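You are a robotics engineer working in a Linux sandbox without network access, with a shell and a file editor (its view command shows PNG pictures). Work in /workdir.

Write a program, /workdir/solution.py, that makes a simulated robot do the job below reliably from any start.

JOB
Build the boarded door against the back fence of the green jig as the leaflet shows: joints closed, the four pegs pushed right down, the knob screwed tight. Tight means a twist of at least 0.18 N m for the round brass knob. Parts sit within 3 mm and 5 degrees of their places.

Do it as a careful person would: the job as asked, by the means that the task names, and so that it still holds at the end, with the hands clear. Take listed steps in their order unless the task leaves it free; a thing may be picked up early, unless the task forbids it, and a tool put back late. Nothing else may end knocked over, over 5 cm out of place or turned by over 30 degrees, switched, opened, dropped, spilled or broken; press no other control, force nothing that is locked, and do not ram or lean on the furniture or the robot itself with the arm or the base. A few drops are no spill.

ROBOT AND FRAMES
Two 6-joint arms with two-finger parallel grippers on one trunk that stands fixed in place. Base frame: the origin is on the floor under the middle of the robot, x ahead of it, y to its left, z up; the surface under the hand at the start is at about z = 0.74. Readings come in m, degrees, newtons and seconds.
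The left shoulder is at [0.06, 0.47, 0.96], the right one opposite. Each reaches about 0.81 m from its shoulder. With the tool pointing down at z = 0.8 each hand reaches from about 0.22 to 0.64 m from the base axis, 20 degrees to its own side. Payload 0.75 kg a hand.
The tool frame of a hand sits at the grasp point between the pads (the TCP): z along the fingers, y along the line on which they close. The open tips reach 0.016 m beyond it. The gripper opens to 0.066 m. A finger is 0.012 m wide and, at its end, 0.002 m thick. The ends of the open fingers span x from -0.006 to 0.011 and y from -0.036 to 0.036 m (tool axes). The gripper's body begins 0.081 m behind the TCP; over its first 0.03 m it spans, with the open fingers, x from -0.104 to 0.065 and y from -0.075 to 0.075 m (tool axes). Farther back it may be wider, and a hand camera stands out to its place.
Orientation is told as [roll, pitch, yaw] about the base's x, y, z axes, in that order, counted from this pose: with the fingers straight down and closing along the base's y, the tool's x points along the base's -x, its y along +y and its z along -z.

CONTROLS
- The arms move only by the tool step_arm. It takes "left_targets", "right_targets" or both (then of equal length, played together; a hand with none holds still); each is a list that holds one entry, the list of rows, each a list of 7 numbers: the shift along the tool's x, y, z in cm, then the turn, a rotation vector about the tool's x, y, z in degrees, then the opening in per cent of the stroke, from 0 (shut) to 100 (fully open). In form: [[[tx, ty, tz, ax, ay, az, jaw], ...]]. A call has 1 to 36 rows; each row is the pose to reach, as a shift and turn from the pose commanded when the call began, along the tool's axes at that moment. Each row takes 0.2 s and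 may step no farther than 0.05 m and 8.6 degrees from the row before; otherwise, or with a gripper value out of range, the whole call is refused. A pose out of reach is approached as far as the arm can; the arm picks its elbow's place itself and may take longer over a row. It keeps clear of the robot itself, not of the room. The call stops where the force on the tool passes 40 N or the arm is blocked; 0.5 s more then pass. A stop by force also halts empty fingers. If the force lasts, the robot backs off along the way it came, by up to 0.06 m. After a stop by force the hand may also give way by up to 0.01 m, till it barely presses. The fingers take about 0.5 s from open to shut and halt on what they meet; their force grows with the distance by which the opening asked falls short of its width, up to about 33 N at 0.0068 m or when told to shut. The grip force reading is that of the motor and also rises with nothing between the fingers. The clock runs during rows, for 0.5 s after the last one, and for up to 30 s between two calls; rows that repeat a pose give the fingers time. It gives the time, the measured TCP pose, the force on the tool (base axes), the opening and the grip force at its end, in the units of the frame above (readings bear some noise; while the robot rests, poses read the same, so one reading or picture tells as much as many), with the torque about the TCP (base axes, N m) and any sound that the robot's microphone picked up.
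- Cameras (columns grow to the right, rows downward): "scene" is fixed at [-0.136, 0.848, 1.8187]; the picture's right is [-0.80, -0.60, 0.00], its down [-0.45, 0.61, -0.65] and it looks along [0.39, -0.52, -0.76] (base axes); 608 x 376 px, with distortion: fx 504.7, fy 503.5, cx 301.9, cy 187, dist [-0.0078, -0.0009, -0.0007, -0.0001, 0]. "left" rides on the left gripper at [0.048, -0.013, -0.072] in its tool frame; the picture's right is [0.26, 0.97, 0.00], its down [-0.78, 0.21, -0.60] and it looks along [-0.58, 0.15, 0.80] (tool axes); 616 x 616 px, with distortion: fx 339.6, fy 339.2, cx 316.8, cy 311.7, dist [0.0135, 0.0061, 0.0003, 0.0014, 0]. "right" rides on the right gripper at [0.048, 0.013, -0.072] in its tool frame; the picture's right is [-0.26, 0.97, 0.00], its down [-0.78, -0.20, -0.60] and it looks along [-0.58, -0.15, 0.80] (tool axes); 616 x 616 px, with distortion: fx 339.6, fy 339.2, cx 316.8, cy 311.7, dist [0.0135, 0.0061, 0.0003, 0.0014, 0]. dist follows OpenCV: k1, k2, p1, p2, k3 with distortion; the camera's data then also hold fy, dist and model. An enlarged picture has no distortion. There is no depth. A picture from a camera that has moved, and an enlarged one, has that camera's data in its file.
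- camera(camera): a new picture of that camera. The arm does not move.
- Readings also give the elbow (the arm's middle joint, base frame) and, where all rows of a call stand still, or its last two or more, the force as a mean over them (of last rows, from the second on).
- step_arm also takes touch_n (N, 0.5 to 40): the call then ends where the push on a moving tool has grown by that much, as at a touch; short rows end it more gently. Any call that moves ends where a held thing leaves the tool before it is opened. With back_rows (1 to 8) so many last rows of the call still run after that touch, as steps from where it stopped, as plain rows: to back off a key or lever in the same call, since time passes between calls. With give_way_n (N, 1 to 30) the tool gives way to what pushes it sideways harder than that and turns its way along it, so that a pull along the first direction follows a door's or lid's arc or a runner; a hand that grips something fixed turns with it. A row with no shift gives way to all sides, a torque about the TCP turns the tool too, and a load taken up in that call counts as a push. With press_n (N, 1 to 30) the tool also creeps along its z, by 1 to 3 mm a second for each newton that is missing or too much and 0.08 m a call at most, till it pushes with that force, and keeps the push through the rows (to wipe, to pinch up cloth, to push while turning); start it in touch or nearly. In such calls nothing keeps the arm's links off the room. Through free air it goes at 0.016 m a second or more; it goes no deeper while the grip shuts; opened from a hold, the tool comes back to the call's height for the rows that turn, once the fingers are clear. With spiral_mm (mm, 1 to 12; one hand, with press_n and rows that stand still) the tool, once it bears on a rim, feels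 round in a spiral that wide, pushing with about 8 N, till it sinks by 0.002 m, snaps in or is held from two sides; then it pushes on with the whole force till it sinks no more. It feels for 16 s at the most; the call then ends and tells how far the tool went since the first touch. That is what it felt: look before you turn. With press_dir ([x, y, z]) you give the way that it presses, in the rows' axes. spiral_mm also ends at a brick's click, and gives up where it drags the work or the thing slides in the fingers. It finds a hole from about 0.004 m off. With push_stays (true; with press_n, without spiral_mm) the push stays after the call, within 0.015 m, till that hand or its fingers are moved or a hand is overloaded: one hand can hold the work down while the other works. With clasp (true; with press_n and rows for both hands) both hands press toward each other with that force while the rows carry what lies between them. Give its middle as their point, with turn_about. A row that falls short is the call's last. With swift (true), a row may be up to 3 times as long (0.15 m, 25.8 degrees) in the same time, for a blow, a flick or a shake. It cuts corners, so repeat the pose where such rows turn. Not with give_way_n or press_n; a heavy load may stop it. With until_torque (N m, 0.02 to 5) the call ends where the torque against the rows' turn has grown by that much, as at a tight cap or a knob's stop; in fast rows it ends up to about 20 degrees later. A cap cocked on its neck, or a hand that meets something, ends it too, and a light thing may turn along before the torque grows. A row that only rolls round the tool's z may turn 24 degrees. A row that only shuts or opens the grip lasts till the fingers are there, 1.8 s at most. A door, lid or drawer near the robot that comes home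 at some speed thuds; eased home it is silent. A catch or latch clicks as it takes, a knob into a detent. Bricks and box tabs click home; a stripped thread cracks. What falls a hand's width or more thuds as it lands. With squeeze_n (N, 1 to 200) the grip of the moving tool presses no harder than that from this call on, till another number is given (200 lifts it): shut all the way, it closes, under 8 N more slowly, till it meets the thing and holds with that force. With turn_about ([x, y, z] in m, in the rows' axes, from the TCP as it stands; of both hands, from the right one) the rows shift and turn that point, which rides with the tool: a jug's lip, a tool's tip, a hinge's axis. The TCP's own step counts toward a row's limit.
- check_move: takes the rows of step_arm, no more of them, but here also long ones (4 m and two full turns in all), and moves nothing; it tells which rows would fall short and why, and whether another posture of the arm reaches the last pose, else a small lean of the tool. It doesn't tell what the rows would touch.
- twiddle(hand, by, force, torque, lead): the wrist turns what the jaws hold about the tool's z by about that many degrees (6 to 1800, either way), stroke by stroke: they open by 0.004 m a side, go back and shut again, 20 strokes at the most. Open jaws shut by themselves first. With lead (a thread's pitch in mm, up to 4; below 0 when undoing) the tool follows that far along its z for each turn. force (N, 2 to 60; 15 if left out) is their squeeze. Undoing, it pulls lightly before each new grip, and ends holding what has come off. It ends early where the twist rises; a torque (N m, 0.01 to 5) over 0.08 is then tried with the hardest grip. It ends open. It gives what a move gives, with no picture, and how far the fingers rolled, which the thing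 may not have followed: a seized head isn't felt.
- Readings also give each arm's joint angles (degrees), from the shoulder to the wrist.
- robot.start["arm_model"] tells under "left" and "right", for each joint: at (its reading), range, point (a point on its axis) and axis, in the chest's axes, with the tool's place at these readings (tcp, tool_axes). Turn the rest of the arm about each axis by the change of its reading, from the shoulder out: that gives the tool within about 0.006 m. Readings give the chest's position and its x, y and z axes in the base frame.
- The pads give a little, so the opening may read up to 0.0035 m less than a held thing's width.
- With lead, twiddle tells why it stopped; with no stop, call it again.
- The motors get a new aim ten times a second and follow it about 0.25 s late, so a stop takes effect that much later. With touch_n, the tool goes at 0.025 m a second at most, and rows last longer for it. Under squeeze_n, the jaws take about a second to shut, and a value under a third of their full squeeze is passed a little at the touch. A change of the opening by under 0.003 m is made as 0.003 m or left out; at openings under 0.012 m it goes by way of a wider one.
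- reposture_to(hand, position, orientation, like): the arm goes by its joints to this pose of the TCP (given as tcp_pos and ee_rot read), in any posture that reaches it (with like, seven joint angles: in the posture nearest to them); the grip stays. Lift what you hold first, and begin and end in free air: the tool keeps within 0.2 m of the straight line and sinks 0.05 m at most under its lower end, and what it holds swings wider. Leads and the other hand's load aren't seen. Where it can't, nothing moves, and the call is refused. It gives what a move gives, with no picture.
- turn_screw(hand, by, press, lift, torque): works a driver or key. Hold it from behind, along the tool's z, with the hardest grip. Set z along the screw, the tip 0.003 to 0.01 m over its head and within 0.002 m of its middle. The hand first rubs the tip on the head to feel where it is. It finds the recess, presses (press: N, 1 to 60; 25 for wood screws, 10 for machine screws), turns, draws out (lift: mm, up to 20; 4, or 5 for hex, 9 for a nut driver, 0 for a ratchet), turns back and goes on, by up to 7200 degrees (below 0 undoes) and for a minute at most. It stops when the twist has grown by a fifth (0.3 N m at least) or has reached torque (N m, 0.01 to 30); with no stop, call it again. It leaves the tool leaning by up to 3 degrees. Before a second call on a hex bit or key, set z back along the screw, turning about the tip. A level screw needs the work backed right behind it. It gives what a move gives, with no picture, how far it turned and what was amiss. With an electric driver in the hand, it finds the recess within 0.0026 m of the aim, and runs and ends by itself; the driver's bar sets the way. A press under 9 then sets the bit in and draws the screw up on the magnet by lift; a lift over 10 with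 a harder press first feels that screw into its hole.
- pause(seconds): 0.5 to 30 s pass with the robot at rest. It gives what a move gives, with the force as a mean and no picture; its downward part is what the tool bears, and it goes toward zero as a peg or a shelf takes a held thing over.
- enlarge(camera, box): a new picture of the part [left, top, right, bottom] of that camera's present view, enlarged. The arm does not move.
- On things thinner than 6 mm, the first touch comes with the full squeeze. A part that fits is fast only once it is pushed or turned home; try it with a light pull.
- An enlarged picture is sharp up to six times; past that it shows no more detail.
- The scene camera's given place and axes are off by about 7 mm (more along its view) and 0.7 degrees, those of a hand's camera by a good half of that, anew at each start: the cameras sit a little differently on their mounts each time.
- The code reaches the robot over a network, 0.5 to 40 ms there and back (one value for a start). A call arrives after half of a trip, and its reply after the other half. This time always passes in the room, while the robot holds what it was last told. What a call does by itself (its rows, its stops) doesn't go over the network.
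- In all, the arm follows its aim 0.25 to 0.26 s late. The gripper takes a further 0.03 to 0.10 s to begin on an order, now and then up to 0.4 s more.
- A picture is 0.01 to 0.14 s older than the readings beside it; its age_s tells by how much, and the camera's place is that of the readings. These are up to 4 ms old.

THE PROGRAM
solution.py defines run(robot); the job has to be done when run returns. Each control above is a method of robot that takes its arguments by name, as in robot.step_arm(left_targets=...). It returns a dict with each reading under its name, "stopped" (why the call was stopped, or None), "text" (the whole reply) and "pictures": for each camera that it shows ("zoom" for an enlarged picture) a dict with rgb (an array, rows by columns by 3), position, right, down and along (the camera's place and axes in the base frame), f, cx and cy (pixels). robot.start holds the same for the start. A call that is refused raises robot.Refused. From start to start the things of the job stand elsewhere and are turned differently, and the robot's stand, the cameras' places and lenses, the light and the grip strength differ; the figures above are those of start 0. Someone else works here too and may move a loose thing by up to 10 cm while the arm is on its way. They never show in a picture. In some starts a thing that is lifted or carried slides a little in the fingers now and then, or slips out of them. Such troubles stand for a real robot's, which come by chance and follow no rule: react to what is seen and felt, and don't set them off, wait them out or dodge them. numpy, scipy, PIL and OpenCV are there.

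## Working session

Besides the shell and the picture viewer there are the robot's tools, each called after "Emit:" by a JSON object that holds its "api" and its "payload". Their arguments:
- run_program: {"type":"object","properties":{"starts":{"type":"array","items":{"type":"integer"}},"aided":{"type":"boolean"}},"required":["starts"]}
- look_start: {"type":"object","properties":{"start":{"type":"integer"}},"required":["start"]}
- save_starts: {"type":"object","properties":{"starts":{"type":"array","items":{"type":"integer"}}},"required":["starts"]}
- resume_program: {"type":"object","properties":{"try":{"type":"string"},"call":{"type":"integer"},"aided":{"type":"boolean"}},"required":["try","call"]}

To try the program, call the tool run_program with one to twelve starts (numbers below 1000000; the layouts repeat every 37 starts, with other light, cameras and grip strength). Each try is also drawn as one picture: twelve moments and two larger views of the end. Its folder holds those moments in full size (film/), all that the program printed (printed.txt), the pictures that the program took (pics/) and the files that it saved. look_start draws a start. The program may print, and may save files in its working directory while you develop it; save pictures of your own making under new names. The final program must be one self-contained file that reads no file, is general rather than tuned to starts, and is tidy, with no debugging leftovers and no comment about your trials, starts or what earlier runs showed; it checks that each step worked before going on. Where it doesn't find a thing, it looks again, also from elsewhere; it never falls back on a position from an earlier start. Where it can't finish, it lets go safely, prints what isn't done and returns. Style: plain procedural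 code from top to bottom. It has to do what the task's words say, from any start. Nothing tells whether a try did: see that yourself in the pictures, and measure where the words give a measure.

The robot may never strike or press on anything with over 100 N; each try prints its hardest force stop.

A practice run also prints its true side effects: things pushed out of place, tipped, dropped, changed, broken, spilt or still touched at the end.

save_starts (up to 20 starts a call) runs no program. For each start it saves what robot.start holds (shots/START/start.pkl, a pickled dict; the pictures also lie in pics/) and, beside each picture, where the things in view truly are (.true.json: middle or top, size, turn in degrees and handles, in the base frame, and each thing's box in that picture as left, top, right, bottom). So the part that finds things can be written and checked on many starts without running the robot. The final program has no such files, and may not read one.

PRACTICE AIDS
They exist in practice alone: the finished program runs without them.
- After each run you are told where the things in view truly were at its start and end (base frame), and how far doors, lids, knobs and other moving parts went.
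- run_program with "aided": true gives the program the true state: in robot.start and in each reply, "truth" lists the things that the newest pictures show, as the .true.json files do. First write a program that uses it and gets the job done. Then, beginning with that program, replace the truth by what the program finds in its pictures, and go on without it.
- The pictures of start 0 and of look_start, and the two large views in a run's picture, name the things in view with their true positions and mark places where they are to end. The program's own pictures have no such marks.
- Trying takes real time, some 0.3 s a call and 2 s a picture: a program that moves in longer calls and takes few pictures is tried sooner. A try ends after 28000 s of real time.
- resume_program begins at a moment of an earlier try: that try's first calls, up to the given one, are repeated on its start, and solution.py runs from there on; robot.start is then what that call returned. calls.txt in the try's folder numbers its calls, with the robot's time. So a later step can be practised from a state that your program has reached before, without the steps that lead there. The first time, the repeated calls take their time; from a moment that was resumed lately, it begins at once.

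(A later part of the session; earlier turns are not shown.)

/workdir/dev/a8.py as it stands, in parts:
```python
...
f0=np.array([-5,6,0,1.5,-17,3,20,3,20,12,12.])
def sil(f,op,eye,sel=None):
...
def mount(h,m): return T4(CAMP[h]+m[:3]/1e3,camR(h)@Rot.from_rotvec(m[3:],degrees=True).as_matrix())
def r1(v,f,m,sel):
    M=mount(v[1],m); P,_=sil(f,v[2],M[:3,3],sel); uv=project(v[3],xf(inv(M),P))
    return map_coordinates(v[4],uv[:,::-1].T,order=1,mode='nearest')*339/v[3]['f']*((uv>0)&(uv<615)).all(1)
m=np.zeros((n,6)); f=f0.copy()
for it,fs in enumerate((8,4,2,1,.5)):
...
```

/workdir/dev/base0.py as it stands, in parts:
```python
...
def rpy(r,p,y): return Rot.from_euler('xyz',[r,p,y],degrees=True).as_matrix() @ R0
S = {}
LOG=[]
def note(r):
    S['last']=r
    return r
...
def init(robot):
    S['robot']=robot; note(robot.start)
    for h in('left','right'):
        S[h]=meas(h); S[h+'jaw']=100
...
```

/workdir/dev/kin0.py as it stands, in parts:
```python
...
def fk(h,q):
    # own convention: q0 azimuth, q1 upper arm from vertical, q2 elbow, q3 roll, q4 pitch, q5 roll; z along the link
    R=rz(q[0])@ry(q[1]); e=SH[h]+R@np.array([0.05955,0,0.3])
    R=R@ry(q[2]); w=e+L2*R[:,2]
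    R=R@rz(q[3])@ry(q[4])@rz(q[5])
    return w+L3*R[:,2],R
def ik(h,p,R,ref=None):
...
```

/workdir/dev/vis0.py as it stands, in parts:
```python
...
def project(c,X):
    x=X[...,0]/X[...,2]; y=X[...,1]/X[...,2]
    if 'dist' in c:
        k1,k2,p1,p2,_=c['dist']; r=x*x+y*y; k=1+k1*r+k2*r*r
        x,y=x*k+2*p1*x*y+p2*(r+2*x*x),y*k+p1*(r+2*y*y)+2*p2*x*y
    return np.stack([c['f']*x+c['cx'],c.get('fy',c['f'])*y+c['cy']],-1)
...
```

View /workdir/pics/a.png

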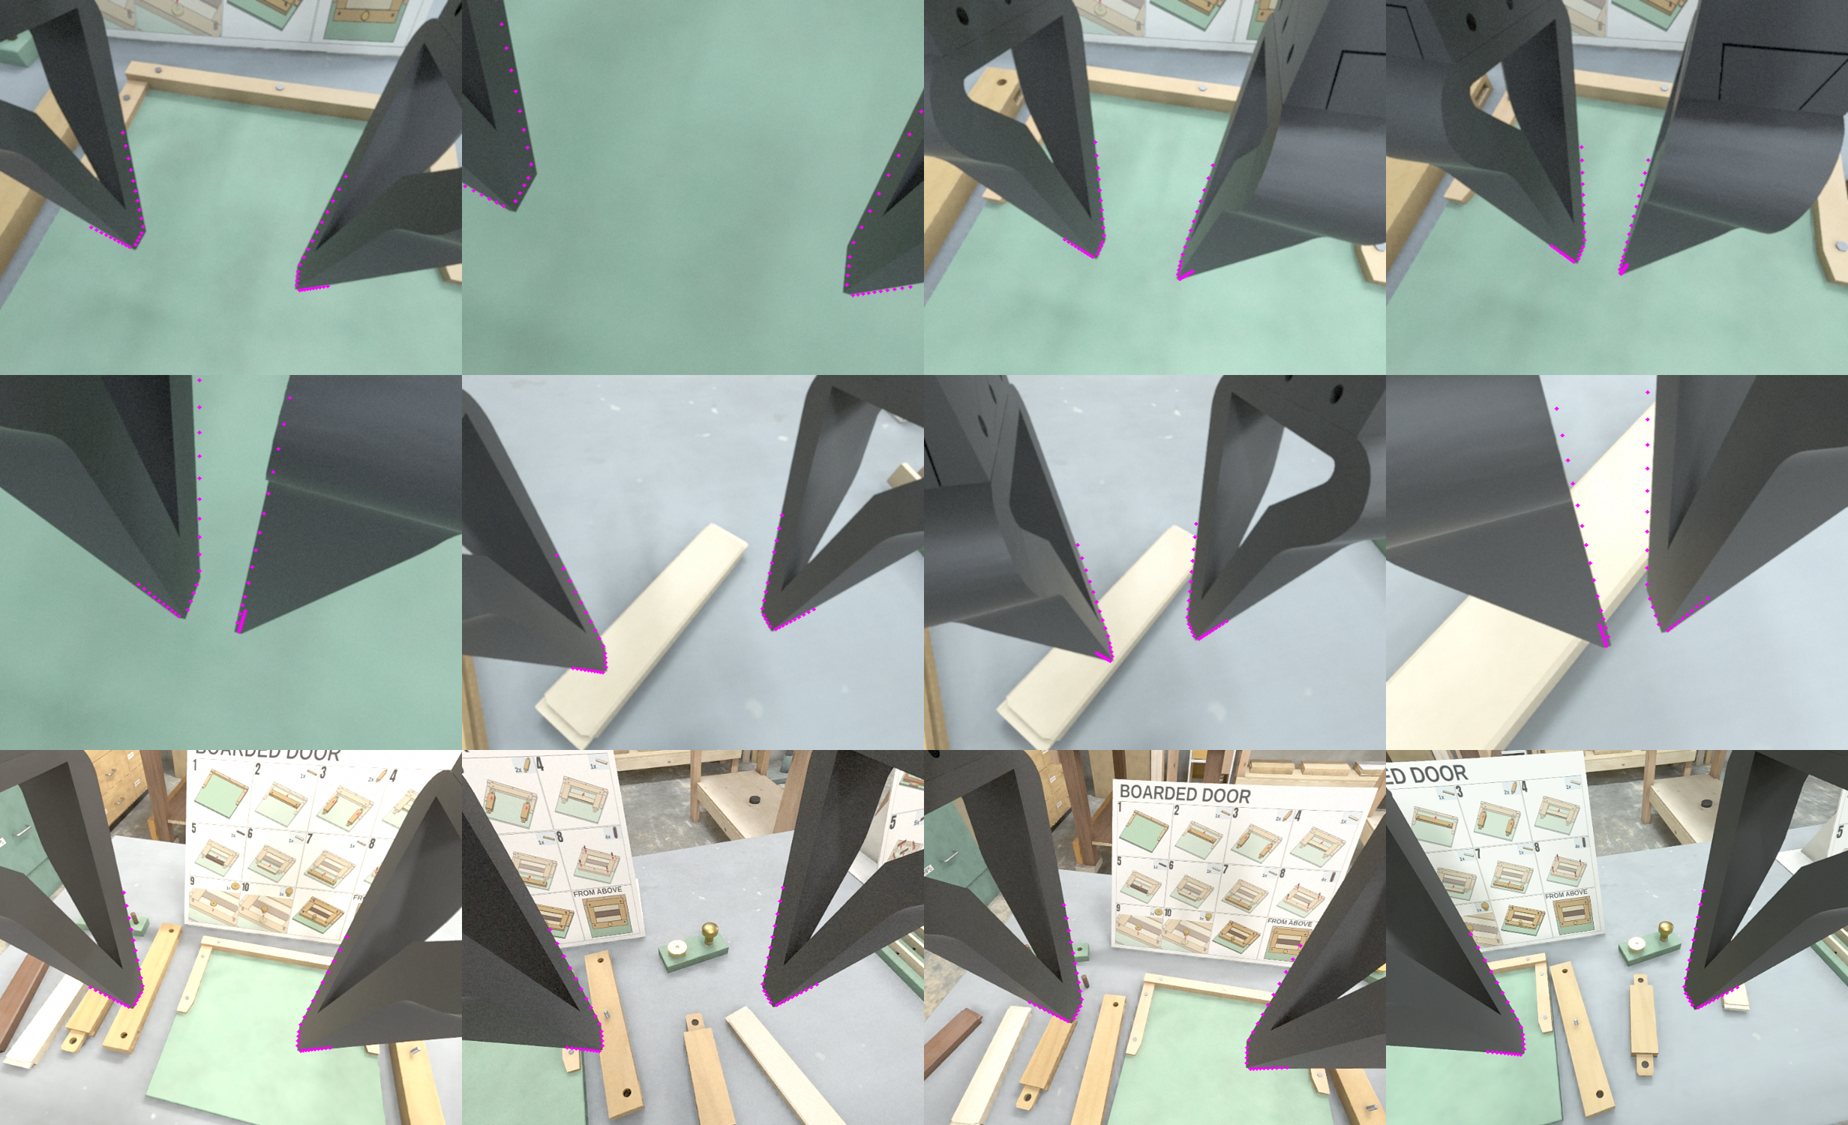

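```bash
cd /workdir; python3 - <<'EOF'
s=open('dev/a8.py').read()
i=s.index('m=np.zeros((n,6)); f=f0.copy()'); j=s.index('ims=[]')
new='''
m=np.zeros((n,6)); f=np.array([-3,7,0,.8,-13,2,18,3.8,21,8,12.]); sc=np.array([1.,0])
def meas1(v,f,m,R):
    M=mount(v[1],m); op=OPN(v[2]); P,sel=sil(f,op,M[:3,3]); c=v[3]; uv=project(c,xf(inv(M),P))
    ln=[4 if t else 10 for ks in sel for _,t in ks]; N=[];k=0
    for l in ln:
        t=uv[k+l-1]-uv[k]; t/=np.linalg.norm(t); N+=[[-t[1],t[0]]]*l; k+=l
    N=np.array(N); R=R*c['f']/339; s=np.arange(-R,R+.1,.25); q=uv[:,None]+s[None,:,None]*N[:,None]
    g=map_coordinates(c['v'],[q[...,1],q[...,0]],order=1,mode='nearest'); d=np.abs(g[:,8:]-g[:,:-8]); lo=np.minimum(g[:,8:],g[:,:-8])
    d=np.where(lo<90,d,0); j=(d*np.exp(-.5*(s[4:-4]/R*1.5)**2)).argmax(1); r=np.arange(len(j))
    W=np.array([d[a,max(b-6,0):b+7]**2@s[4:-4][max(b-6,0):b+7]/(1e-9+(d[a,max(b-6,0):b+7]**2).sum()) for a,b in zip(r,j)])
    return sel,uv+W[:,None]*N,N,(d[r,j]>25)*((uv>5)&(uv<610)).all(1)*339/c['f']
OPN=lambda o:o*sc[0]+sc[1]*1e-3*0
for v in V: v[3]['v']=cv2.GaussianBlur(v[3]['rgb'].astype(np.float32).mean(2),(0,0),.6)
for it,R in enumerate((25,15,10,6,4,3,3,3)):
    Ms=[meas1(v,f,m[v[0]],R) for v in V]
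    def r2(v,f,mm,k,Mm):
        M=mount(v[1],mm); P,_=sil(f,v[2]*k,M[:3,3],Mm[0]); return ((project(v[3],xf(inv(M),P))-Mm[1])*Mm[2]).sum(1)*Mm[3]
    for _ in range(3):
        N=12+6*n; A=np.zeros((N,N)); b=np.zeros(N); ee=[]
        for v,Mm in zip(V,Ms):
            r=r2(v,f,m[v[0]],sc[0],Mm); J=np.zeros((len(r),N)); ee.append(np.median(np.abs(r[Mm[3]>0])))
            if it>1:
                for k in range(11): J[:,k]=(r2(v,f+np.eye(11)[k]*1e-3,m[v[0]],sc[0],Mm)-r)/1e-3
                J[:,11]=(r2(v,f,m[v[0]],sc[0]+1e-5,Mm)-r)/1e-5
            for k in range(6): J[:,12+6*v[0]+k]=(r2(v,f,m[v[0]]+np.eye(6)[k]*1e-3,sc[0],Mm)-r)/1e-3
            w=1/(1+(r/(R/6))**2); A+=J.T@(J*w[:,None]); b-=J.T@(w*r)
        w=np.r_[np.ones(11)/100,1,np.tile(1/np.array([4,4,4,.3,.3,.3])**2,n)]*.5; A+=np.diag(w); b-=w*np.r_[f-f0,sc[0]-1,m.ravel()]
        x=np.linalg.solve(A,b); f=f+x[:11]; sc[0]+=x[11]; m+=x[12:].reshape(-1,6)
    print(f,sc[0],np.median(ee))
print(m[:2],m[2::2].mean(0),m[3::2].mean(0),m.std(0)); print(np.array(ee))
'''
open('dev/a8.py','w').write(s[:i]+new+s[j:].replace('sil(f,v[2],','sil(f,v[2]*sc[0],'))
EOF
time python3 dev/a8.py
```

```text
[ -5.    6.    0.    1.5 -17.    3.   20.    3.   20.   12.   12. ] 1.0 1.6246515977575933
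[ -5.    6.    0.    1.5 -17.    3.   20.    3.   20.   12.   12. ] 1.0 1.1642524991328553
[ -1.14   8.45   0.22   1.58 -14.92   3.9   17.81   4.21  17.42  17.91  12.  ] 0.9750543690943675 0.13764852434863495
[ -1.33   8.31   0.17   1.78 -15.35   3.98  17.23   4.31  16.61  18.87  12.  ] 0.9795016774852986 0.1172708566472926
[ -1.35   8.28   0.16   1.8  -15.36   3.97  17.48   4.35  16.57  18.89  12.  ] 0.9798706482871629 0.10914071571569861
[ -1.35   8.28   0.17   1.8  -15.31   3.95  17.27   4.31  16.59  18.84  12.  ] 0.9797501807415927 0.11750723818677028
[ -1.34   8.28   0.17   1.8  -15.3    3.94  17.64   4.33  16.59  18.84  12.  ] 0.9796721382347715 0.11480819475296482
[ -1.34   8.29   0.17   1.8  -15.3    3.94  17.5    4.32  16.59  18.84  12.  ] 0.9796223341416902 0.11479760562742738
[[ 4.75 -3.   -1.92  0.11 -0.29 -0.2 ]
 [ 1.99  1.51 -0.55 -0.09 -0.32 -0.3 ]] [ 0.29  0.52 -0.36 -0.    0.08  0.03] [-0.66  0.45  1.23 -0.04 -0.13  0.05] [3.44 2.18 3.75 0.15 0.18 0.28]
[0.11 0.26 0.18 0.14 0.21 0.3  0.16 0.11 0.32 0.19 0.2  0.26 0.13 0.14 0.13 0.18 0.09 0.09 0.1  0.06 0.09 0.12 0.11 0.05 0.06 0.12 0.1  0.12 0.3  0.1  0.15
 0.16 0.08 0.08 0.08 0.11 0.29 0.11 0.11 0.2  0.1  0.13 0.11 0.11 0.15 0.14 0.14 0.1  0.1  0.07 0.06 0.1 ]
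real	0m11.882s
user	0m20.001s
sys	0m0.401s
```

```bash
cd /workdir; cat > dev/e4.py <<'EOF'
def T4(p,R): T=np.eye(4); T[:3,:3]=R; T[:3,3]=p; return T
def jgo(goals,jaw=100,hold=1):
    q0={h:ik(h,*S[h]) for h in goals}; n=1
    while True:
        ok=True; P={}
        for h in goals:
            P[h]=[fk(h,q0[h]+(goals[h]-q0[h])*k/n) for k in range(n+1)]
            for a,b in zip(P[h],P[h][1:]):
                ok&=np.linalg.norm(a[0]-b[0])<0.048 and Rot.from_matrix(a[1].T@b[1]).magnitude()<np.radians(8.3)
        if ok: break
        n+=1
    for h in goals: P[h]+=[P[h][-1]]*hold
    for k in range(0,n+hold,20):
        kw={}
        for h in goals:
            p0,Ra=P[h][k]; kw[h+'_targets']=[[[*map(float,Ra.T@(p-p0)*100),*map(float,Rot.from_matrix(Ra.T@R).as_rotvec(degrees=True)),jaw] for p,R in P[h][k+1:k+21]]]
        r=note(S['robot'].step_arm(**kw))
        if r['stopped']: print(r['stopped'])
    for h in goals: S[h]=P[h][-1]; S[h+'q']=goals[h]
def pic(h,tag='pic',box=None):
    r=S['robot'].camera(camera=h) if box is None else S['robot'].enlarge(camera=h,box=box)
    LOG.append(dict(h=h,tag=tag,box=box,qc=S[h+'q'],pic=r['pictures'][h if box is None else 'zoom'],r={k:v for k,v in S['last'].items() if k!='pictures'}))
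def mq(h,p,o):
    s=1 if h=='left' else -1
    q=ik(h,np.array(p)*[1,s,1],rpy(o[0]*s,o[1],o[2]*s)); return q
VIEWS=[([0.40,0.52,1.0],(0,20,0)),([0.40,0.30,1.0],(0,20,0)),([0.38,0.12,1.0],(0,20,-15)),([0.40,0.12,0.92],(0,0,60)),([0.42,0.15,0.92],(-10,0,-90)),([0.52,0.30,1.0],(0,25,-170)),([0.52,0.48,1.0],(0,25,-150))]
def run(robot):
    init(robot)
    for h,s in (('left',1),('right',-1)):
        r=note(robot.reposture_to(hand=h,position=[0.32,0.5*s,1.02],orientation=[0,0,0])); S[h]=(np.array([0.32,0.5*s,1.02]),rpy(0,0,0))
        print(r[h+'_tcp_pos'],r[h+'_ee_rot'],r[h+'_joint angles'],r['stopped'],r['t'])
    for h in('left','right'):
        for p,o in VIEWS:
            jgo({h:mq(h,p,o)}); pic(h)
        jgo({h:mq(h,[0.32,0.5,1.02],(0,0,0))})
    pickle.dump(dict(log=LOG,truth=robot.start.get('truth')),open('log.pkl','wb'))
EOF
cat dev/base0.py dev/kin0.py dev/e4.py > solution.py; python3 -c "
exec(open('solution.py').read())
for p,o in VIEWS: print(np.degrees(mq('left',p,o)).round())
"
```

```text
[ 7. 11. 89.  2. 99.  7.]
[-23.  17.  81.  -8. 101. -23.]
[-44.  39.  45. -10. 113. -31.]
[ -46.   29.   75.    0.   76. -106.]
[-39.  33.  69.  -6.  86.  52.]
[-26.  13.  88.  17.  59. 138.]
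[ -5.   7.  96.  17.  57. 138.]
```

Emit:
{"api": "run_program", "payload": {"starts": [1,2,3,5,6,7,10,11,13,16,18,19], "aided": true}}

```text
start 1: the program ran to its end; ended at 46 s after 32 calls; force stops 0; side effects: none; picture: runs/006_start1/film.png
truly, at the start (base frame, m): plain stile middle [0.508, 0.181, 0.75], turned 3.0 degrees; studded stile middle [0.459, -0.225, 0.758], turned 177.0 degrees; door rail middle [0.497, 0.258, 0.75], turned -89.0 degrees; door rail middle [0.451, -0.338, 0.75], turned 81.0 degrees; pale door board middle [0.424, 0.324, 0.748], turned -5.0 degrees; dark door board middle [0.455, 0.435, 0.748], turned -174.0 degrees; pale door board middle [0.44, -0.469, 0.748], turned 144.0 degrees; walnut peg middle [0.583, 0.326, 0.758], turned 3.0 degrees; walnut peg middle [0.669, 0.325, 0.764], turned -73.0 degrees; walnut peg middle [0.679, 0.292, 0.764], turned -73.0 degrees; walnut peg middle [0.688, 0.26, 0.764], turned -73.0 degrees; brass knob rose middle [0.605, -0.355, 0.768], turned -96.0 degrees; round brass knob middle [0.598, -0.414, 0.781], turned -96.0 degrees; knob block middle [0.601, -0.385, 0.755], turned -96.0 degrees
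truly, at the end (base frame, m): plain stile middle [0.508, 0.181, 0.75], turned 3.0 degrees; studded stile middle [0.459, -0.225, 0.758], turned 177.0 degrees; door rail middle [0.497, 0.258, 0.75], turned -89.0 degrees; door rail middle [0.451, -0.338, 0.75], turned 81.0 degrees; pale door board middle [0.424, 0.324, 0.748], turned -5.0 degrees; dark door board middle [0.455, 0.435, 0.748], turned -174.0 degrees; pale door board middle [0.44, -0.469, 0.748], turned 144.0 degrees; walnut peg middle [0.669, 0.325, 0.764], turned -73.0 degrees; walnut peg middle [0.679, 0.292, 0.764], turned -73.0 degrees; walnut peg middle [0.688, 0.26, 0.764], turned -73.0 degrees; brass knob rose middle [0.605, -0.355, 0.768], turned -96.0 degrees; round brass knob middle [0.598, -0.414, 0.781], turned -96.0 degrees; short lattice strip middle [0.465, -0.714, 0.758], turned 0.0 degrees; short lattice strip middle [0.465, -0.748, 0.758], turned 0.0 degrees; knob block middle [0.601, -0.385, 0.755], turned -96.0 degrees; strip rack middle [0.465, -0.765, 0.747], turned -90.0 degrees
[0.321, 0.4986, 1.0156] [0.0, 1.0, -0.1] [-6.2, -16.9, 0.0, 116.3, -0.1, 81.6, -6.2] None 2.0
[0.3209, -0.4981, 1.0157] [-0.1, 1.1, 0.1] [-6.0, -16.8, 0.0, 116.2, -0.2, 81.8, -6.1] None 3.4

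start 2: the program ran to its end; ended at 46 s after 32 calls; force stops 0; side effects: none; picture: runs/006_start2/film.png
truly, at the start (base frame, m): plain stile middle [0.457, 0.196, 0.75], turned 2.0 degrees; studded stile middle [0.418, -0.22, 0.758], turned 1.0 degrees; door rail middle [0.4, 0.26, 0.75], turned -90.0 degrees; door rail middle [0.379, -0.325, 0.75], turned 75.0 degrees; pale door board middle [0.372, 0.319, 0.748], turned 1.0 degrees; dark door board middle [0.372, 0.395, 0.748], turned -167.0 degrees; pale door board middle [0.389, -0.454, 0.748], turned -29.0 degrees; walnut peg middle [0.567, 0.374, 0.764], turned -86.0 degrees; walnut peg middle [0.57, 0.34, 0.764], turned -86.0 degrees; walnut peg middle [0.572, 0.306, 0.764], turned -86.0 degrees; walnut peg middle [0.575, 0.272, 0.764], turned -86.0 degrees; brass knob rose middle [0.602, -0.35, 0.768], turned -101.0 degrees; round brass knob middle [0.591, -0.409, 0.781], turned -101.0 degrees; knob block middle [0.597, -0.379, 0.755], turned -101.0 degrees
truly, at the end (base frame, m): plain stile middle [0.457, 0.196, 0.75], turned 2.0 degrees; studded stile middle [0.418, -0.22, 0.758], turned 1.0 degrees; door rail middle [0.4, 0.26, 0.75], turned -90.0 degrees; door rail middle [0.379, -0.325, 0.75], turned 75.0 degrees; pale door board middle [0.372, 0.319, 0.748], turned 1.0 degrees; dark door board middle [0.372, 0.395, 0.748], turned -167.0 degrees; pale door board middle [0.389, -0.454, 0.748], turned -29.0 degrees; walnut peg middle [0.567, 0.374, 0.764], turned -86.0 degrees; walnut peg middle [0.57, 0.34, 0.764], turned -86.0 degrees; walnut peg middle [0.572, 0.306, 0.764], turned -86.0 degrees; walnut peg middle [0.575, 0.272, 0.764], turned -86.0 degrees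; brass knob rose middle [0.602, -0.35, 0.768], turned -101.0 degrees; round brass knob middle [0.591, -0.409, 0.781], turned -101.0 degrees; short lattice strip middle [0.415, -0.714, 0.758], turned 0.0 degrees; short lattice strip middle [0.415, -0.748, 0.758], turned 0.0 degrees; strip rack middle [0.415, -0.765, 0.747], turned -90.0 degrees
[0.3209, 0.4985, 1.0163] [-0.1, 1.2, -0.1] [-6.2, -16.7, 0.0, 116.0, 0.0, 81.9, -6.4] None 2.1
[0.3203, -0.499, 1.0156] [0.0, 1.0, 0.1] [-6.3, -16.9, 0.0, 116.3, -0.1, 81.7, -6.4] None 3.6

start 3: the program ran to its end; ended at 46 s after 32 calls; force stops 0; side effects: none; picture: runs/006_start3/film.png
truly, at the start (base frame, m): plain stile middle [0.383, 0.321, 0.75], turned -9.0 degrees; studded stile middle [0.468, -0.07, 0.758], turned -178.0 degrees; door rail middle [0.396, 0.4, 0.75], turned -88.0 degrees; door rail middle [0.35, -0.18, 0.75], turned 83.0 degrees; pale door board middle [0.358, 0.467, 0.748], turned -1.0 degrees; dark door board middle [0.341, 0.582, 0.748], turned -13.0 degrees; pale door board middle [0.331, -0.275, 0.748], turned -166.0 degrees; walnut peg middle [0.551, 0.506, 0.764], turned -75.0 degrees; walnut peg middle [0.56, 0.473, 0.764], turned -75.0 degrees; walnut peg middle [0.676, 0.294, 0.758], turned 1.0 degrees; walnut peg middle [0.612, 0.338, 0.758], turned -26.0 degrees; brass knob rose middle [0.559, -0.2, 0.768], turned -84.0 degrees; round brass knob middle [0.565, -0.26, 0.781], turned -84.0 degrees; knob block middle [0.562, -0.23, 0.755], turned -84.0 degrees
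truly, at the end (base frame, m): plain stile middle [0.383, 0.321, 0.75], turned -9.0 degrees; studded stile middle [0.468, -0.07, 0.758], turned -178.0 degrees; door rail middle [0.396, 0.4, 0.75], turned -88.0 degrees; door rail middle [0.35, -0.18, 0.75], turned 83.0 degrees; pale door board middle [0.358, 0.467, 0.748], turned -1.0 degrees; dark door board middle [0.341, 0.582, 0.748], turned -13.0 degrees; pale door board middle [0.331, -0.275, 0.748], turned -166.0 degrees; walnut peg middle [0.551, 0.506, 0.764], turned -75.0 degrees; walnut peg middle [0.56, 0.473, 0.764], turned -75.0 degrees; walnut peg middle [0.676, 0.294, 0.758], turned 1.0 degrees; walnut peg middle [0.612, 0.338, 0.758], turned -26.0 degrees; brass knob rose middle [0.559, -0.2, 0.768], turned -84.0 degrees; round brass knob middle [0.565, -0.26, 0.781], turned -84.0 degrees; short lattice strip middle [0.415, -0.564, 0.758], turned 0.0 degrees; short lattice strip middle [0.415, -0.598, 0.758], turned 0.0 degrees; long lattice strip middle [0.415, -0.632, 0.758], turned 0.0 degrees
[0.3206, 0.4982, 1.0155] [0.0, 1.1, 0.2] [-6.1, -16.8, 0.0, 116.3, -0.1, 81.7, -6.0] None 1.9
[0.3207, -0.4987, 1.0155] [0.2, 1.1, 0.1] [-6.3, -16.8, 0.0, 116.3, 0.1, 81.7, -6.5] None 3.7

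start 5: the program ran to its end; ended at 46 s after 32 calls; force stops 0; side effects: none; picture: runs/006_start5/film.png
truly, at the start (base frame, m): plain stile middle [0.368, 0.321, 0.75], turned -172.0 degrees; studded stile middle [0.407, -0.065, 0.758], turned -174.0 degrees; door rail middle [0.332, 0.396, 0.75], turned 90.0 degrees; door rail middle [0.397, -0.171, 0.75], turned -104.0 degrees; pale door board middle [0.368, 0.486, 0.748], turned -5.0 degrees; dark door board middle [0.515, 0.602, 0.748], turned 3.0 degrees; pale door board middle [0.469, -0.36, 0.748], turned -19.0 degrees; walnut peg middle [0.542, 0.521, 0.764], turned -94.0 degrees; walnut peg middle [0.54, 0.488, 0.764], turned -94.0 degrees; walnut peg middle [0.731, 0.343, 0.758], turned -115.0 degrees; walnut peg middle [0.573, 0.315, 0.758], turned -101.0 degrees; brass knob rose middle [0.543, -0.201, 0.768], turned -80.0 degrees; round brass knob middle [0.553, -0.261, 0.781], turned -80.0 degrees; leaflet middle [0.711, 0.054, 0.873], turned -92.0 degrees; peg block middle [0.538, 0.471, 0.749], turned -94.0 degrees; knob block middle [0.548, -0.231, 0.755], turned -80.0 degrees
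truly, at the end (base frame, m): plain stile middle [0.368, 0.321, 0.75], turned -172.0 degrees; studded stile middle [0.407, -0.065, 0.758], turned -174.0 degrees; door rail middle [0.332, 0.396, 0.75], turned 90.0 degrees; door rail middle [0.397, -0.171, 0.75], turned -104.0 degrees; pale door board middle [0.368, 0.486, 0.748], turned -5.0 degrees; dark door board middle [0.515, 0.602, 0.748], turned 3.0 degrees; pale door board middle [0.469, -0.36, 0.748], turned -19.0 degrees; walnut peg middle [0.542, 0.521, 0.764], turned -94.0 degrees; walnut peg middle [0.54, 0.488, 0.764], turned -94.0 degrees; walnut peg middle [0.731, 0.343, 0.758], turned -115.0 degrees; walnut peg middle [0.573, 0.315, 0.758], turned -101.0 degrees; round brass knob middle [0.553, -0.261, 0.781], turned -80.0 degrees; short lattice strip middle [0.415, -0.564, 0.758], turned 0.0 degrees; short lattice strip middle [0.415, -0.598, 0.758], turned 0.0 degrees; long lattice strip middle [0.415, -0.632, 0.758], turned 0.0 degrees; strip rack middle [0.415, -0.615, 0.747], turned -90.0 degrees
[0.321, 0.4987, 1.0152] [0.0, 1.0, 0.1] [-6.2, -16.8, 0.0, 116.3, -0.1, 81.6, -6.1] None 1.7
[0.3203, -0.4984, 1.0156] [0.2, 1.1, 0.1] [-6.2, -16.8, 0.0, 116.3, 0.0, 81.7, -6.4] None 3.7

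start 6: the program ran to its end; ended at 46 s after 32 calls; force stops 0; side effects: none; picture: runs/006_start6/film.png
truly, at the start (base frame, m): plain stile middle [0.45, 0.137, 0.75], turned 0.0 degrees; studded stile middle [0.462, -0.283, 0.758], turned -176.0 degrees; door rail middle [0.371, 0.214, 0.75], turned -94.0 degrees; door rail middle [0.405, -0.356, 0.75], turned 96.0 degrees; pale door board middle [0.338, 0.298, 0.748], turned -6.0 degrees; dark door board middle [0.409, 0.396, 0.748], turned -18.0 degrees; pale door board middle [0.337, -0.514, 0.748], turned 92.0 degrees; walnut peg middle [0.558, 0.329, 0.764], turned -81.0 degrees; walnut peg middle [0.563, 0.295, 0.764], turned -81.0 degrees; walnut peg middle [0.569, 0.262, 0.764], turned -81.0 degrees; walnut peg middle [0.574, 0.228, 0.764], turned -81.0 degrees; brass knob rose middle [0.583, -0.406, 0.768], turned -96.0 degrees; round brass knob middle [0.577, -0.466, 0.781], turned -96.0 degrees; peg block middle [0.566, 0.279, 0.749], turned -81.0 degrees; knob block middle [0.58, -0.436, 0.755], turned -96.0 degrees; leaflet middle [0.738, -0.14, 0.873], turned -94.0 degrees
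truly, at the end (base frame, m): plain stile middle [0.45, 0.137, 0.75], turned 0.0 degrees; studded stile middle [0.462, -0.283, 0.758], turned -176.0 degrees; door rail middle [0.371, 0.214, 0.75], turned -94.0 degrees; door rail middle [0.405, -0.356, 0.75], turned 96.0 degrees; pale door board middle [0.338, 0.298, 0.748], turned -6.0 degrees; dark door board middle [0.409, 0.396, 0.748], turned -18.0 degrees; pale door board middle [0.337, -0.514, 0.748], turned 92.0 degrees; brass knob rose middle [0.583, -0.406, 0.768], turned -96.0 degrees; round brass knob middle [0.577, -0.466, 0.781], turned -96.0 degrees; knob block middle [0.58, -0.436, 0.755], turned -96.0 degrees; short lattice strip middle [0.415, -0.764, 0.758], turned 0.0 degrees; short lattice strip middle [0.415, -0.798, 0.758], turned 0.0 degrees; peg block middle [0.566, 0.279, 0.749], turned -81.0 degrees; strip rack middle [0.415, -0.815, 0.747], turned -90.0 degrees; long lattice strip middle [0.415, -0.832, 0.758], turned 0.0 degrees
[0.32, 0.4989, 1.0154] [-0.2, 1.0, 0.0] [-6.4, -17.0, 0.0, 116.4, 0.1, 81.6, -6.5] None 2.0
[0.3202, -0.499, 1.0156] [0.1, 1.1, 0.1] [-6.3, -16.9, 0.0, 116.3, 0.0, 81.7, -6.5] None 3.5

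start 7: the program ran to its end; ended at 46 s after 32 calls; force stops 0; side effects: none; picture: runs/006_start7/film.png
truly, at the start (base frame, m): plain stile middle [0.558, 0.276, 0.75], turned 4.0 degrees; studded stile middle [0.455, -0.13, 0.758], turned 175.0 degrees; door rail middle [0.469, 0.366, 0.75], turned -95.0 degrees; door rail middle [0.378, -0.344, 0.75], turned -125.0 degrees; pale door board middle [0.417, 0.453, 0.748], turned 6.0 degrees; dark door board middle [0.397, 0.532, 0.748], turned 179.0 degrees; pale door board middle [0.518, -0.315, 0.748], turned -89.0 degrees; walnut peg middle [0.661, 0.495, 0.758], turned -136.0 degrees; walnut peg middle [0.727, 0.353, 0.758], turned 10.0 degrees; brass knob rose middle [0.585, -0.221, 0.768], turned -82.0 degrees; round brass knob middle [0.593, -0.281, 0.781], turned -82.0 degrees; knob block middle [0.589, -0.251, 0.755], turned -82.0 degrees
truly, at the end (base frame, m): plain stile middle [0.558, 0.276, 0.75], turned 4.0 degrees; studded stile middle [0.455, -0.13, 0.758], turned 175.0 degrees; door rail middle [0.469, 0.366, 0.75], turned -95.0 degrees; door rail middle [0.378, -0.344, 0.75], turned -125.0 degrees; pale door board middle [0.417, 0.453, 0.748], turned 6.0 degrees; dark door board middle [0.397, 0.532, 0.748], turned 179.0 degrees; pale door board middle [0.518, -0.315, 0.748], turned -89.0 degrees; walnut peg middle [0.661, 0.495, 0.758], turned -136.0 degrees; walnut peg middle [0.544, 0.446, 0.758], turned 150.0 degrees; walnut peg middle [0.598, 0.391, 0.764], turned -90.0 degrees; walnut peg middle [0.727, 0.353, 0.758], turned 10.0 degrees; brass knob rose middle [0.585, -0.221, 0.768], turned -82.0 degrees; round brass knob middle [0.593, -0.281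, 0.781], turned -82.0 degrees; short lattice strip middle [0.465, -0.614, 0.758], turned 0.0 degrees; short lattice strip middle [0.465, -0.648, 0.758], turned 0.0 degrees; strip rack middle [0.465, -0.665, 0.747], turned -90.0 degrees
[0.3209, 0.4986, 1.0161] [0.0, 1.2, -0.1] [-6.2, -16.7, 0.0, 116.1, -0.1, 81.9, -6.3] None 1.9
[0.3207, -0.4982, 1.0158] [0.0, 0.9, 0.2] [-6.1, -17.0, 0.0, 116.3, -0.1, 81.6, -6.2] None 3.5

start 10: the program ran to its end; ended at 47 s after 32 calls; force stops 0; side effects: none; picture: runs/006_start10/film.png
truly, at the start (base frame, m): plain stile middle [0.494, 0.233, 0.75], turned -8.0 degrees; studded stile middle [0.553, -0.426, 0.758], turned -174.0 degrees; door rail middle [0.5, 0.31, 0.75], turned -90.0 degrees; door rail middle [0.482, -0.193, 0.75], turned -116.0 degrees; pale door board middle [0.475, 0.395, 0.748], turned 14.0 degrees; dark door board middle [0.497, 0.48, 0.748], turned 178.0 degrees; pale door board middle [0.438, -0.33, 0.748], turned 9.0 degrees; walnut peg middle [0.712, 0.36, 0.758], turned -108.0 degrees; walnut peg middle [0.634, 0.382, 0.764], turned -87.0 degrees; walnut peg middle [0.636, 0.348, 0.764], turned -87.0 degrees; walnut peg middle [0.684, 0.295, 0.758], turned 125.0 degrees; brass knob rose middle [0.652, -0.286, 0.768], turned -80.0 degrees; round brass knob middle [0.663, -0.345, 0.781], turned -80.0 degrees; knob block middle [0.658, -0.315, 0.755], turned -80.0 degrees
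truly, at the end (base frame, m): plain stile middle [0.494, 0.233, 0.75], turned -8.0 degrees; studded stile middle [0.553, -0.426, 0.758], turned -174.0 degrees; door rail middle [0.5, 0.31, 0.75], turned -90.0 degrees; door rail middle [0.482, -0.193, 0.75], turned -116.0 degrees; pale door board middle [0.475, 0.395, 0.748], turned 14.0 degrees; dark door board middle [0.497, 0.48, 0.748], turned 178.0 degrees; pale door board middle [0.438, -0.33, 0.748], turned 9.0 degrees; walnut peg middle [0.712, 0.36, 0.758], turned -108.0 degrees; walnut peg middle [0.634, 0.382, 0.764], turned -87.0 degrees; walnut peg middle [0.636, 0.348, 0.764], turned -87.0 degrees; walnut peg middle [0.684, 0.295, 0.758], turned 125.0 degrees; brass knob rose middle [0.652, -0.286, 0.768], turned -80.0 degrees; round brass knob middle [0.663, -0.345, 0.781], turned -80.0 degrees; short lattice strip middle [0.515, -0.664, 0.758], turned 0.0 degrees; short lattice strip middle [0.515, -0.698, 0.758], turned 0.0 degrees; strip rack middle [0.515, -0.715, 0.747], turned -90.0 degrees
[0.3206, 0.4985, 1.016] [-0.3, 0.9, 0.0] [-6.4, -16.9, 0.0, 116.3, 0.2, 81.7, -6.6] None 1.9
[0.321, -0.4992, 1.0155] [0.1, 1.0, -0.1] [-6.4, -16.8, 0.0, 116.3, 0.0, 81.6, -6.3] None 3.6

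start 11: the program ran to its end; ended at 46 s after 32 calls; force stops 0; side effects: none; picture: runs/006_start11/film.png
truly, at the start (base frame, m): plain stile middle [0.333, 0.287, 0.75], turned -173.0 degrees; studded stile middle [0.413, -0.101, 0.758], turned -179.0 degrees; door rail middle [0.35, 0.36, 0.75], turned -90.0 degrees; door rail middle [0.389, -0.197, 0.75], turned 95.0 degrees; pale door board middle [0.349, 0.433, 0.748], turned 4.0 degrees; dark door board middle [0.294, 0.539, 0.748], turned -12.0 degrees; pale door board middle [0.308, -0.323, 0.748], turned 3.0 degrees; walnut peg middle [0.515, 0.506, 0.764], turned -89.0 degrees; walnut peg middle [0.515, 0.472, 0.764], turned -89.0 degrees; walnut peg middle [0.588, 0.336, 0.758], turned -126.0 degrees; walnut peg middle [0.57, 0.278, 0.758], turned -127.0 degrees; brass knob rose middle [0.53, -0.225, 0.768], turned -71.0 degrees; round brass knob middle [0.55, -0.282, 0.781], turned -71.0 degrees; knob block middle [0.54, -0.254, 0.755], turned -71.0 degrees; leaflet middle [0.714, 0.041, 0.873], turned -84.0 degrees
truly, at the end (base frame, m): plain stile middle [0.333, 0.287, 0.75], turned -173.0 degrees; door rail middle [0.35, 0.36, 0.75], turned -90.0 degrees; door rail middle [0.389, -0.197, 0.75], turned 95.0 degrees; pale door board middle [0.349, 0.433, 0.748], turned 4.0 degrees; dark door board middle [0.294, 0.539, 0.748], turned -12.0 degrees; pale door board middle [0.308, -0.323, 0.748], turned 3.0 degrees; walnut peg middle [0.515, 0.506, 0.764], turned -89.0 degrees; walnut peg middle [0.515, 0.472, 0.764], turned -89.0 degrees; walnut peg middle [0.57, 0.278, 0.758], turned -127.0 degrees; brass knob rose middle [0.53, -0.225, 0.768], turned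 -71.0 degrees; round brass knob middle [0.55, -0.282, 0.781], turned -71.0 degrees; short lattice strip middle [0.365, -0.614, 0.758], turned 0.0 degrees; short lattice strip middle [0.365, -0.648, 0.758], turned 0.0 degrees; long lattice strip middle [0.365, -0.682, 0.758], turned 0.0 degrees; strip rack middle [0.365, -0.665, 0.747], turned -90.0 degrees; peg block middle [0.516, 0.455, 0.749], turned -89.0 degrees
[0.3207, 0.498, 1.0158] [-0.1, 0.9, 0.0] [-6.1, -16.9, 0.0, 116.3, 0.0, 81.7, -6.2] None 1.9
[0.3209, -0.4984, 1.0159] [0.2, 1.2, 0.2] [-6.2, -16.7, 0.0, 116.1, 0.0, 81.8, -6.5] None 3.7

start 13: the program ran to its end; ended at 46 s after 32 calls; force stops 0; side effects: none; picture: runs/006_start13/film.png
truly, at the start (base frame, m): plain stile middle [0.57, 0.187, 0.75], turned 5.0 degrees; studded stile middle [0.423, -0.211, 0.758], turned 178.0 degrees; door rail middle [0.336, 0.262, 0.75], turned -88.0 degrees; door rail middle [0.372, -0.277, 0.75], turned 88.0 degrees; pale door board middle [0.4, 0.333, 0.748], turned 0.0 degrees; dark door board middle [0.349, 0.422, 0.748], turned -163.0 degrees; pale door board middle [0.392, -0.435, 0.748], turned 137.0 degrees; walnut peg middle [0.483, 0.271, 0.758], turned -129.0 degrees; walnut peg middle [0.603, 0.326, 0.764], turned -65.0 degrees; walnut peg middle [0.618, 0.296, 0.764], turned -65.0 degrees; walnut peg middle [0.632, 0.265, 0.764], turned -65.0 degrees; brass knob rose middle [0.522, -0.376, 0.768], turned -85.0 degrees; round brass knob middle [0.527, -0.436, 0.781], turned -85.0 degrees; knob block middle [0.524, -0.406, 0.755], turned -85.0 degrees; leaflet middle [0.722, -0.089, 0.873], turned -94.0 degrees; peg block middle [0.611, 0.311, 0.749], turned -65.0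 degrees
truly, at the end (base frame, m): plain stile middle [0.57, 0.187, 0.75], turned 5.0 degrees; studded stile middle [0.423, -0.211, 0.758], turned 178.0 degrees; door rail middle [0.336, 0.262, 0.75], turned -88.0 degrees; door rail middle [0.372, -0.277, 0.75], turned 88.0 degrees; pale door board middle [0.4, 0.333, 0.748], turned 0.0 degrees; dark door board middle [0.349, 0.422, 0.748], turned -163.0 degrees; pale door board middle [0.392, -0.435, 0.748], turned 137.0 degrees; walnut peg middle [0.483, 0.271, 0.758], turned -129.0 degrees; walnut peg middle [0.632, 0.265, 0.764], turned -65.0 degrees; brass knob rose middle [0.522, -0.376, 0.768], turned -85.0 degrees; round brass knob middle [0.527, -0.436, 0.781], turned -85.0 degrees; short lattice strip middle [0.415, -0.714, 0.758], turned 0.0 degrees; knob block middle [0.524, -0.406, 0.755], turned -85.0 degrees; short lattice strip middle [0.415, -0.748, 0.758], turned 0.0 degrees; strip rack middle [0.415, -0.765, 0.747], turned -90.0 degrees; long lattice strip middle [0.415, -0.782, 0.758], turned 0.0 degrees
[0.3203, 0.4987, 1.0153] [-0.3, 1.1, -0.1] [-6.4, -16.8, 0.0, 116.3, 0.1, 81.7, -6.5] None 2.0
[0.321, -0.4987, 1.0155] [0.1, 0.9, 0.1] [-6.2, -16.9, 0.0, 116.3, 0.0, 81.5, -6.4] None 3.4

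start 16: the program ran to its end; ended at 46 s after 32 calls; force stops 0; side effects: none; picture: runs/006_start16/film.png
truly, at the start (base frame, m): plain stile middle [0.56, 0.211, 0.75], turned -2.0 degrees; studded stile middle [0.578, -0.173, 0.758], turned -180.0 degrees; door rail middle [0.513, 0.316, 0.75], turned -86.0 degrees; door rail middle [0.402, -0.356, 0.75], turned -31.0 degrees; pale door board middle [0.438, 0.382, 0.748], turned 1.0 degrees; dark door board middle [0.481, 0.474, 0.748], turned 11.0 degrees; pale door board middle [0.592, -0.393, 0.748], turned -99.0 degrees; walnut peg middle [0.644, 0.442, 0.764], turned -73.0 degrees; walnut peg middle [0.654, 0.409, 0.764], turned -73.0 degrees; walnut peg middle [0.664, 0.376, 0.764], turned -73.0 degrees; walnut peg middle [0.702, 0.35, 0.758], turned 166.0 degrees; brass knob rose middle [0.73, -0.263, 0.768], turned -102.0 degrees; round brass knob middle [0.718, -0.322, 0.781], turned -102.0 degrees; knob block middle [0.724, -0.292, 0.755], turned -102.0 degrees
truly, at the end (base frame, m): plain stile middle [0.56, 0.211, 0.75], turned -2.0 degrees; studded stile middle [0.578, -0.173, 0.758], turned -180.0 degrees; door rail middle [0.513, 0.316, 0.75], turned -86.0 degrees; door rail middle [0.402, -0.356, 0.75], turned -31.0 degrees; pale door board middle [0.438, 0.382, 0.748], turned 1.0 degrees; dark door board middle [0.481, 0.474, 0.748], turned 11.0 degrees; pale door board middle [0.592, -0.393, 0.748], turned -99.0 degrees; walnut peg middle [0.644, 0.442, 0.764], turned -73.0 degrees; walnut peg middle [0.654, 0.409, 0.764], turned -73.0 degrees; walnut peg middle [0.664, 0.376, 0.764], turned -73.0 degrees; walnut peg middle [0.702, 0.35, 0.758],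 turned 166.0 degrees; brass knob rose middle [0.73, -0.263, 0.768], turned -102.0 degrees; round brass knob middle [0.718, -0.322, 0.781], turned -102.0 degrees; short lattice strip middle [0.515, -0.664, 0.758], turned 0.0 degrees; short lattice strip middle [0.515, -0.698, 0.758], turned 0.0 degrees; strip rack middle [0.515, -0.715, 0.747], turned -90.0 degrees
[0.3216, 0.502, 1.0156] [0.0, 1.0, -0.1] [-6.9, -16.6, 0.0, 116.0, -0.1, 81.6, -7.0] None 1.3
[0.3208, -0.499, 1.0156] [0.1, 1.1, 0.1] [-6.3, -16.8, 0.0, 116.2, 0.0, 81.7, -6.5] None 2.9

start 18: the program ran to its end; ended at 46 s after 32 calls; force stops 0; side effects: none; picture: runs/006_start18/film.png
truly, at the start (base frame, m): plain stile middle [0.748, 0.34, 0.75], turned 109.0 degrees; studded stile middle [0.42, -0.22, 0.758], turned -1.0 degrees; door rail middle [0.359, 0.166, 0.75], turned 72.0 degrees; door rail middle [0.382, -0.297, 0.75], turned 81.0 degrees; pale door board middle [0.445, 0.314, 0.748], turned 168.0 degrees; dark door board middle [0.425, 0.443, 0.748], turned 6.0 degrees; pale door board middle [0.419, -0.458, 0.748], turned 118.0 degrees; walnut peg middle [0.563, 0.433, 0.758], turned -39.0 degrees; walnut peg middle [0.607, 0.292, 0.756], turned 136.0 degrees; walnut peg middle [0.487, 0.227, 0.758], turned 26.0 degrees; brass knob rose middle [0.603, -0.277, 0.768], turned -68.0 degrees; round brass knob middle [0.626, -0.332, 0.781], turned -68.0 degrees; knob block middle [0.614, -0.305, 0.755], turned -68.0 degrees
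truly, at the end (base frame, m): plain stile middle [0.748, 0.34, 0.75], turned 109.0 degrees; studded stile middle [0.42, -0.22, 0.758], turned -1.0 degrees; door rail middle [0.359, 0.166, 0.75], turned 72.0 degrees; door rail middle [0.382, -0.297, 0.75], turned 81.0 degrees; pale door board middle [0.445, 0.314, 0.748], turned 168.0 degrees; dark door board middle [0.425, 0.443, 0.748], turned 6.0 degrees; pale door board middle [0.419, -0.458, 0.748], turned 118.0 degrees; walnut peg middle [0.563, 0.433, 0.758], turned -39.0 degrees; walnut peg middle [0.638, 0.352, 0.764], turned -95.0 degrees; walnut peg middle [0.607, 0.292, 0.756], turned 136.0 degrees; brass knob rose middle [0.603, -0.277, 0.768], turned -68.0 degrees; round brass knob middle [0.626, -0.332, 0.781], turned -68.0 degrees; short lattice strip middle [0.465, -0.714, 0.758], turned 0.0 degrees; short lattice strip middle [0.465, -0.748, 0.758], turned 0.0 degrees; strip rack middle [0.465, -0.765, 0.747], turned -90.0 degrees; long lattice strip middle [0.465, -0.782, 0.758], turned 0.0 degrees
[0.3201, 0.4992, 1.0153] [-0.1, 0.9, -0.2] [-6.4, -17.0, 0.0, 116.5, 0.0, 81.5, -6.6] None 2.0
[0.3205, -0.4985, 1.0157] [0.1, 1.0, 0.0] [-6.2, -16.9, 0.0, 116.3, 0.0, 81.7, -6.2] None 3.6

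start 19: the program ran to its end; ended at 46 s after 32 calls; force stops 0; side effects: none; picture: runs/006_start19/film.png
truly, at the start (base frame, m): plain stile middle [0.442, 0.171, 0.75], turned 8.0 degrees; studded stile middle [0.42, -0.234, 0.758], turned 176.0 degrees; door rail middle [0.36, 0.262, 0.75], turned -90.0 degrees; door rail middle [0.376, -0.307, 0.75], turned 90.0 degrees; pale door board middle [0.384, 0.334, 0.748], turned 1.0 degrees; dark door board middle [0.513, 0.437, 0.748], turned -179.0 degrees; pale door board middle [0.387, -0.447, 0.748], turned 111.0 degrees; walnut peg middle [0.621, 0.319, 0.758], turned 176.0 degrees; walnut peg middle [0.577, 0.335, 0.758], turned 123.0 degrees; walnut peg middle [0.693, 0.221, 0.758], turned -59.0 degrees; brass knob rose middle [0.54, -0.349, 0.768], turned -67.0 degrees; round brass knob middle [0.563, -0.404, 0.781], turned -67.0 degrees; knob block middle [0.551, -0.377, 0.755], turned -67.0 degrees; leaflet middle [0.711, -0.05, 0.873], turned -84.0 degrees
truly, at the end (base frame, m): plain stile middle [0.442, 0.171, 0.75], turned 8.0 degrees; studded stile middle [0.42, -0.234, 0.758], turned 176.0 degrees; door rail middle [0.36, 0.262, 0.75], turned -90.0 degrees; door rail middle [0.376, -0.307, 0.75], turned 90.0 degrees; pale door board middle [0.384, 0.334, 0.748], turned 1.0 degrees; dark door board middle [0.513, 0.437, 0.748], turned -179.0 degrees; pale door board middle [0.387, -0.447, 0.748], turned 111.0 degrees; walnut peg middle [0.621, 0.319, 0.758], turned 176.0 degrees; walnut peg middle [0.577, 0.335, 0.758], turned 123.0 degrees; walnut peg middle [0.693, 0.221, 0.758], turned -59.0 degrees; brass knob rose middle [0.54, -0.349, 0.768], turned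 -67.0 degrees; round brass knob middle [0.563, -0.404, 0.781], turned -67.0 degrees; short lattice strip middle [0.415, -0.714, 0.758], turned 0.0 degrees; short lattice strip middle [0.415, -0.748, 0.758], turned 0.0 degrees; knob block middle [0.551, -0.377, 0.755], turned -67.0 degrees; strip rack middle [0.415, -0.765, 0.747], turned -90.0 degrees
[0.3201, 0.4984, 1.0152] [-0.1, 1.1, -0.1] [-6.2, -16.9, 0.0, 116.3, 0.0, 81.7, -6.3] None 2.1
[0.3215, -0.4992, 1.0155] [0.2, 0.9, 0.1] [-6.5, -16.8, 0.0, 116.2, 0.1, 81.5, -6.6] None 3.6
```

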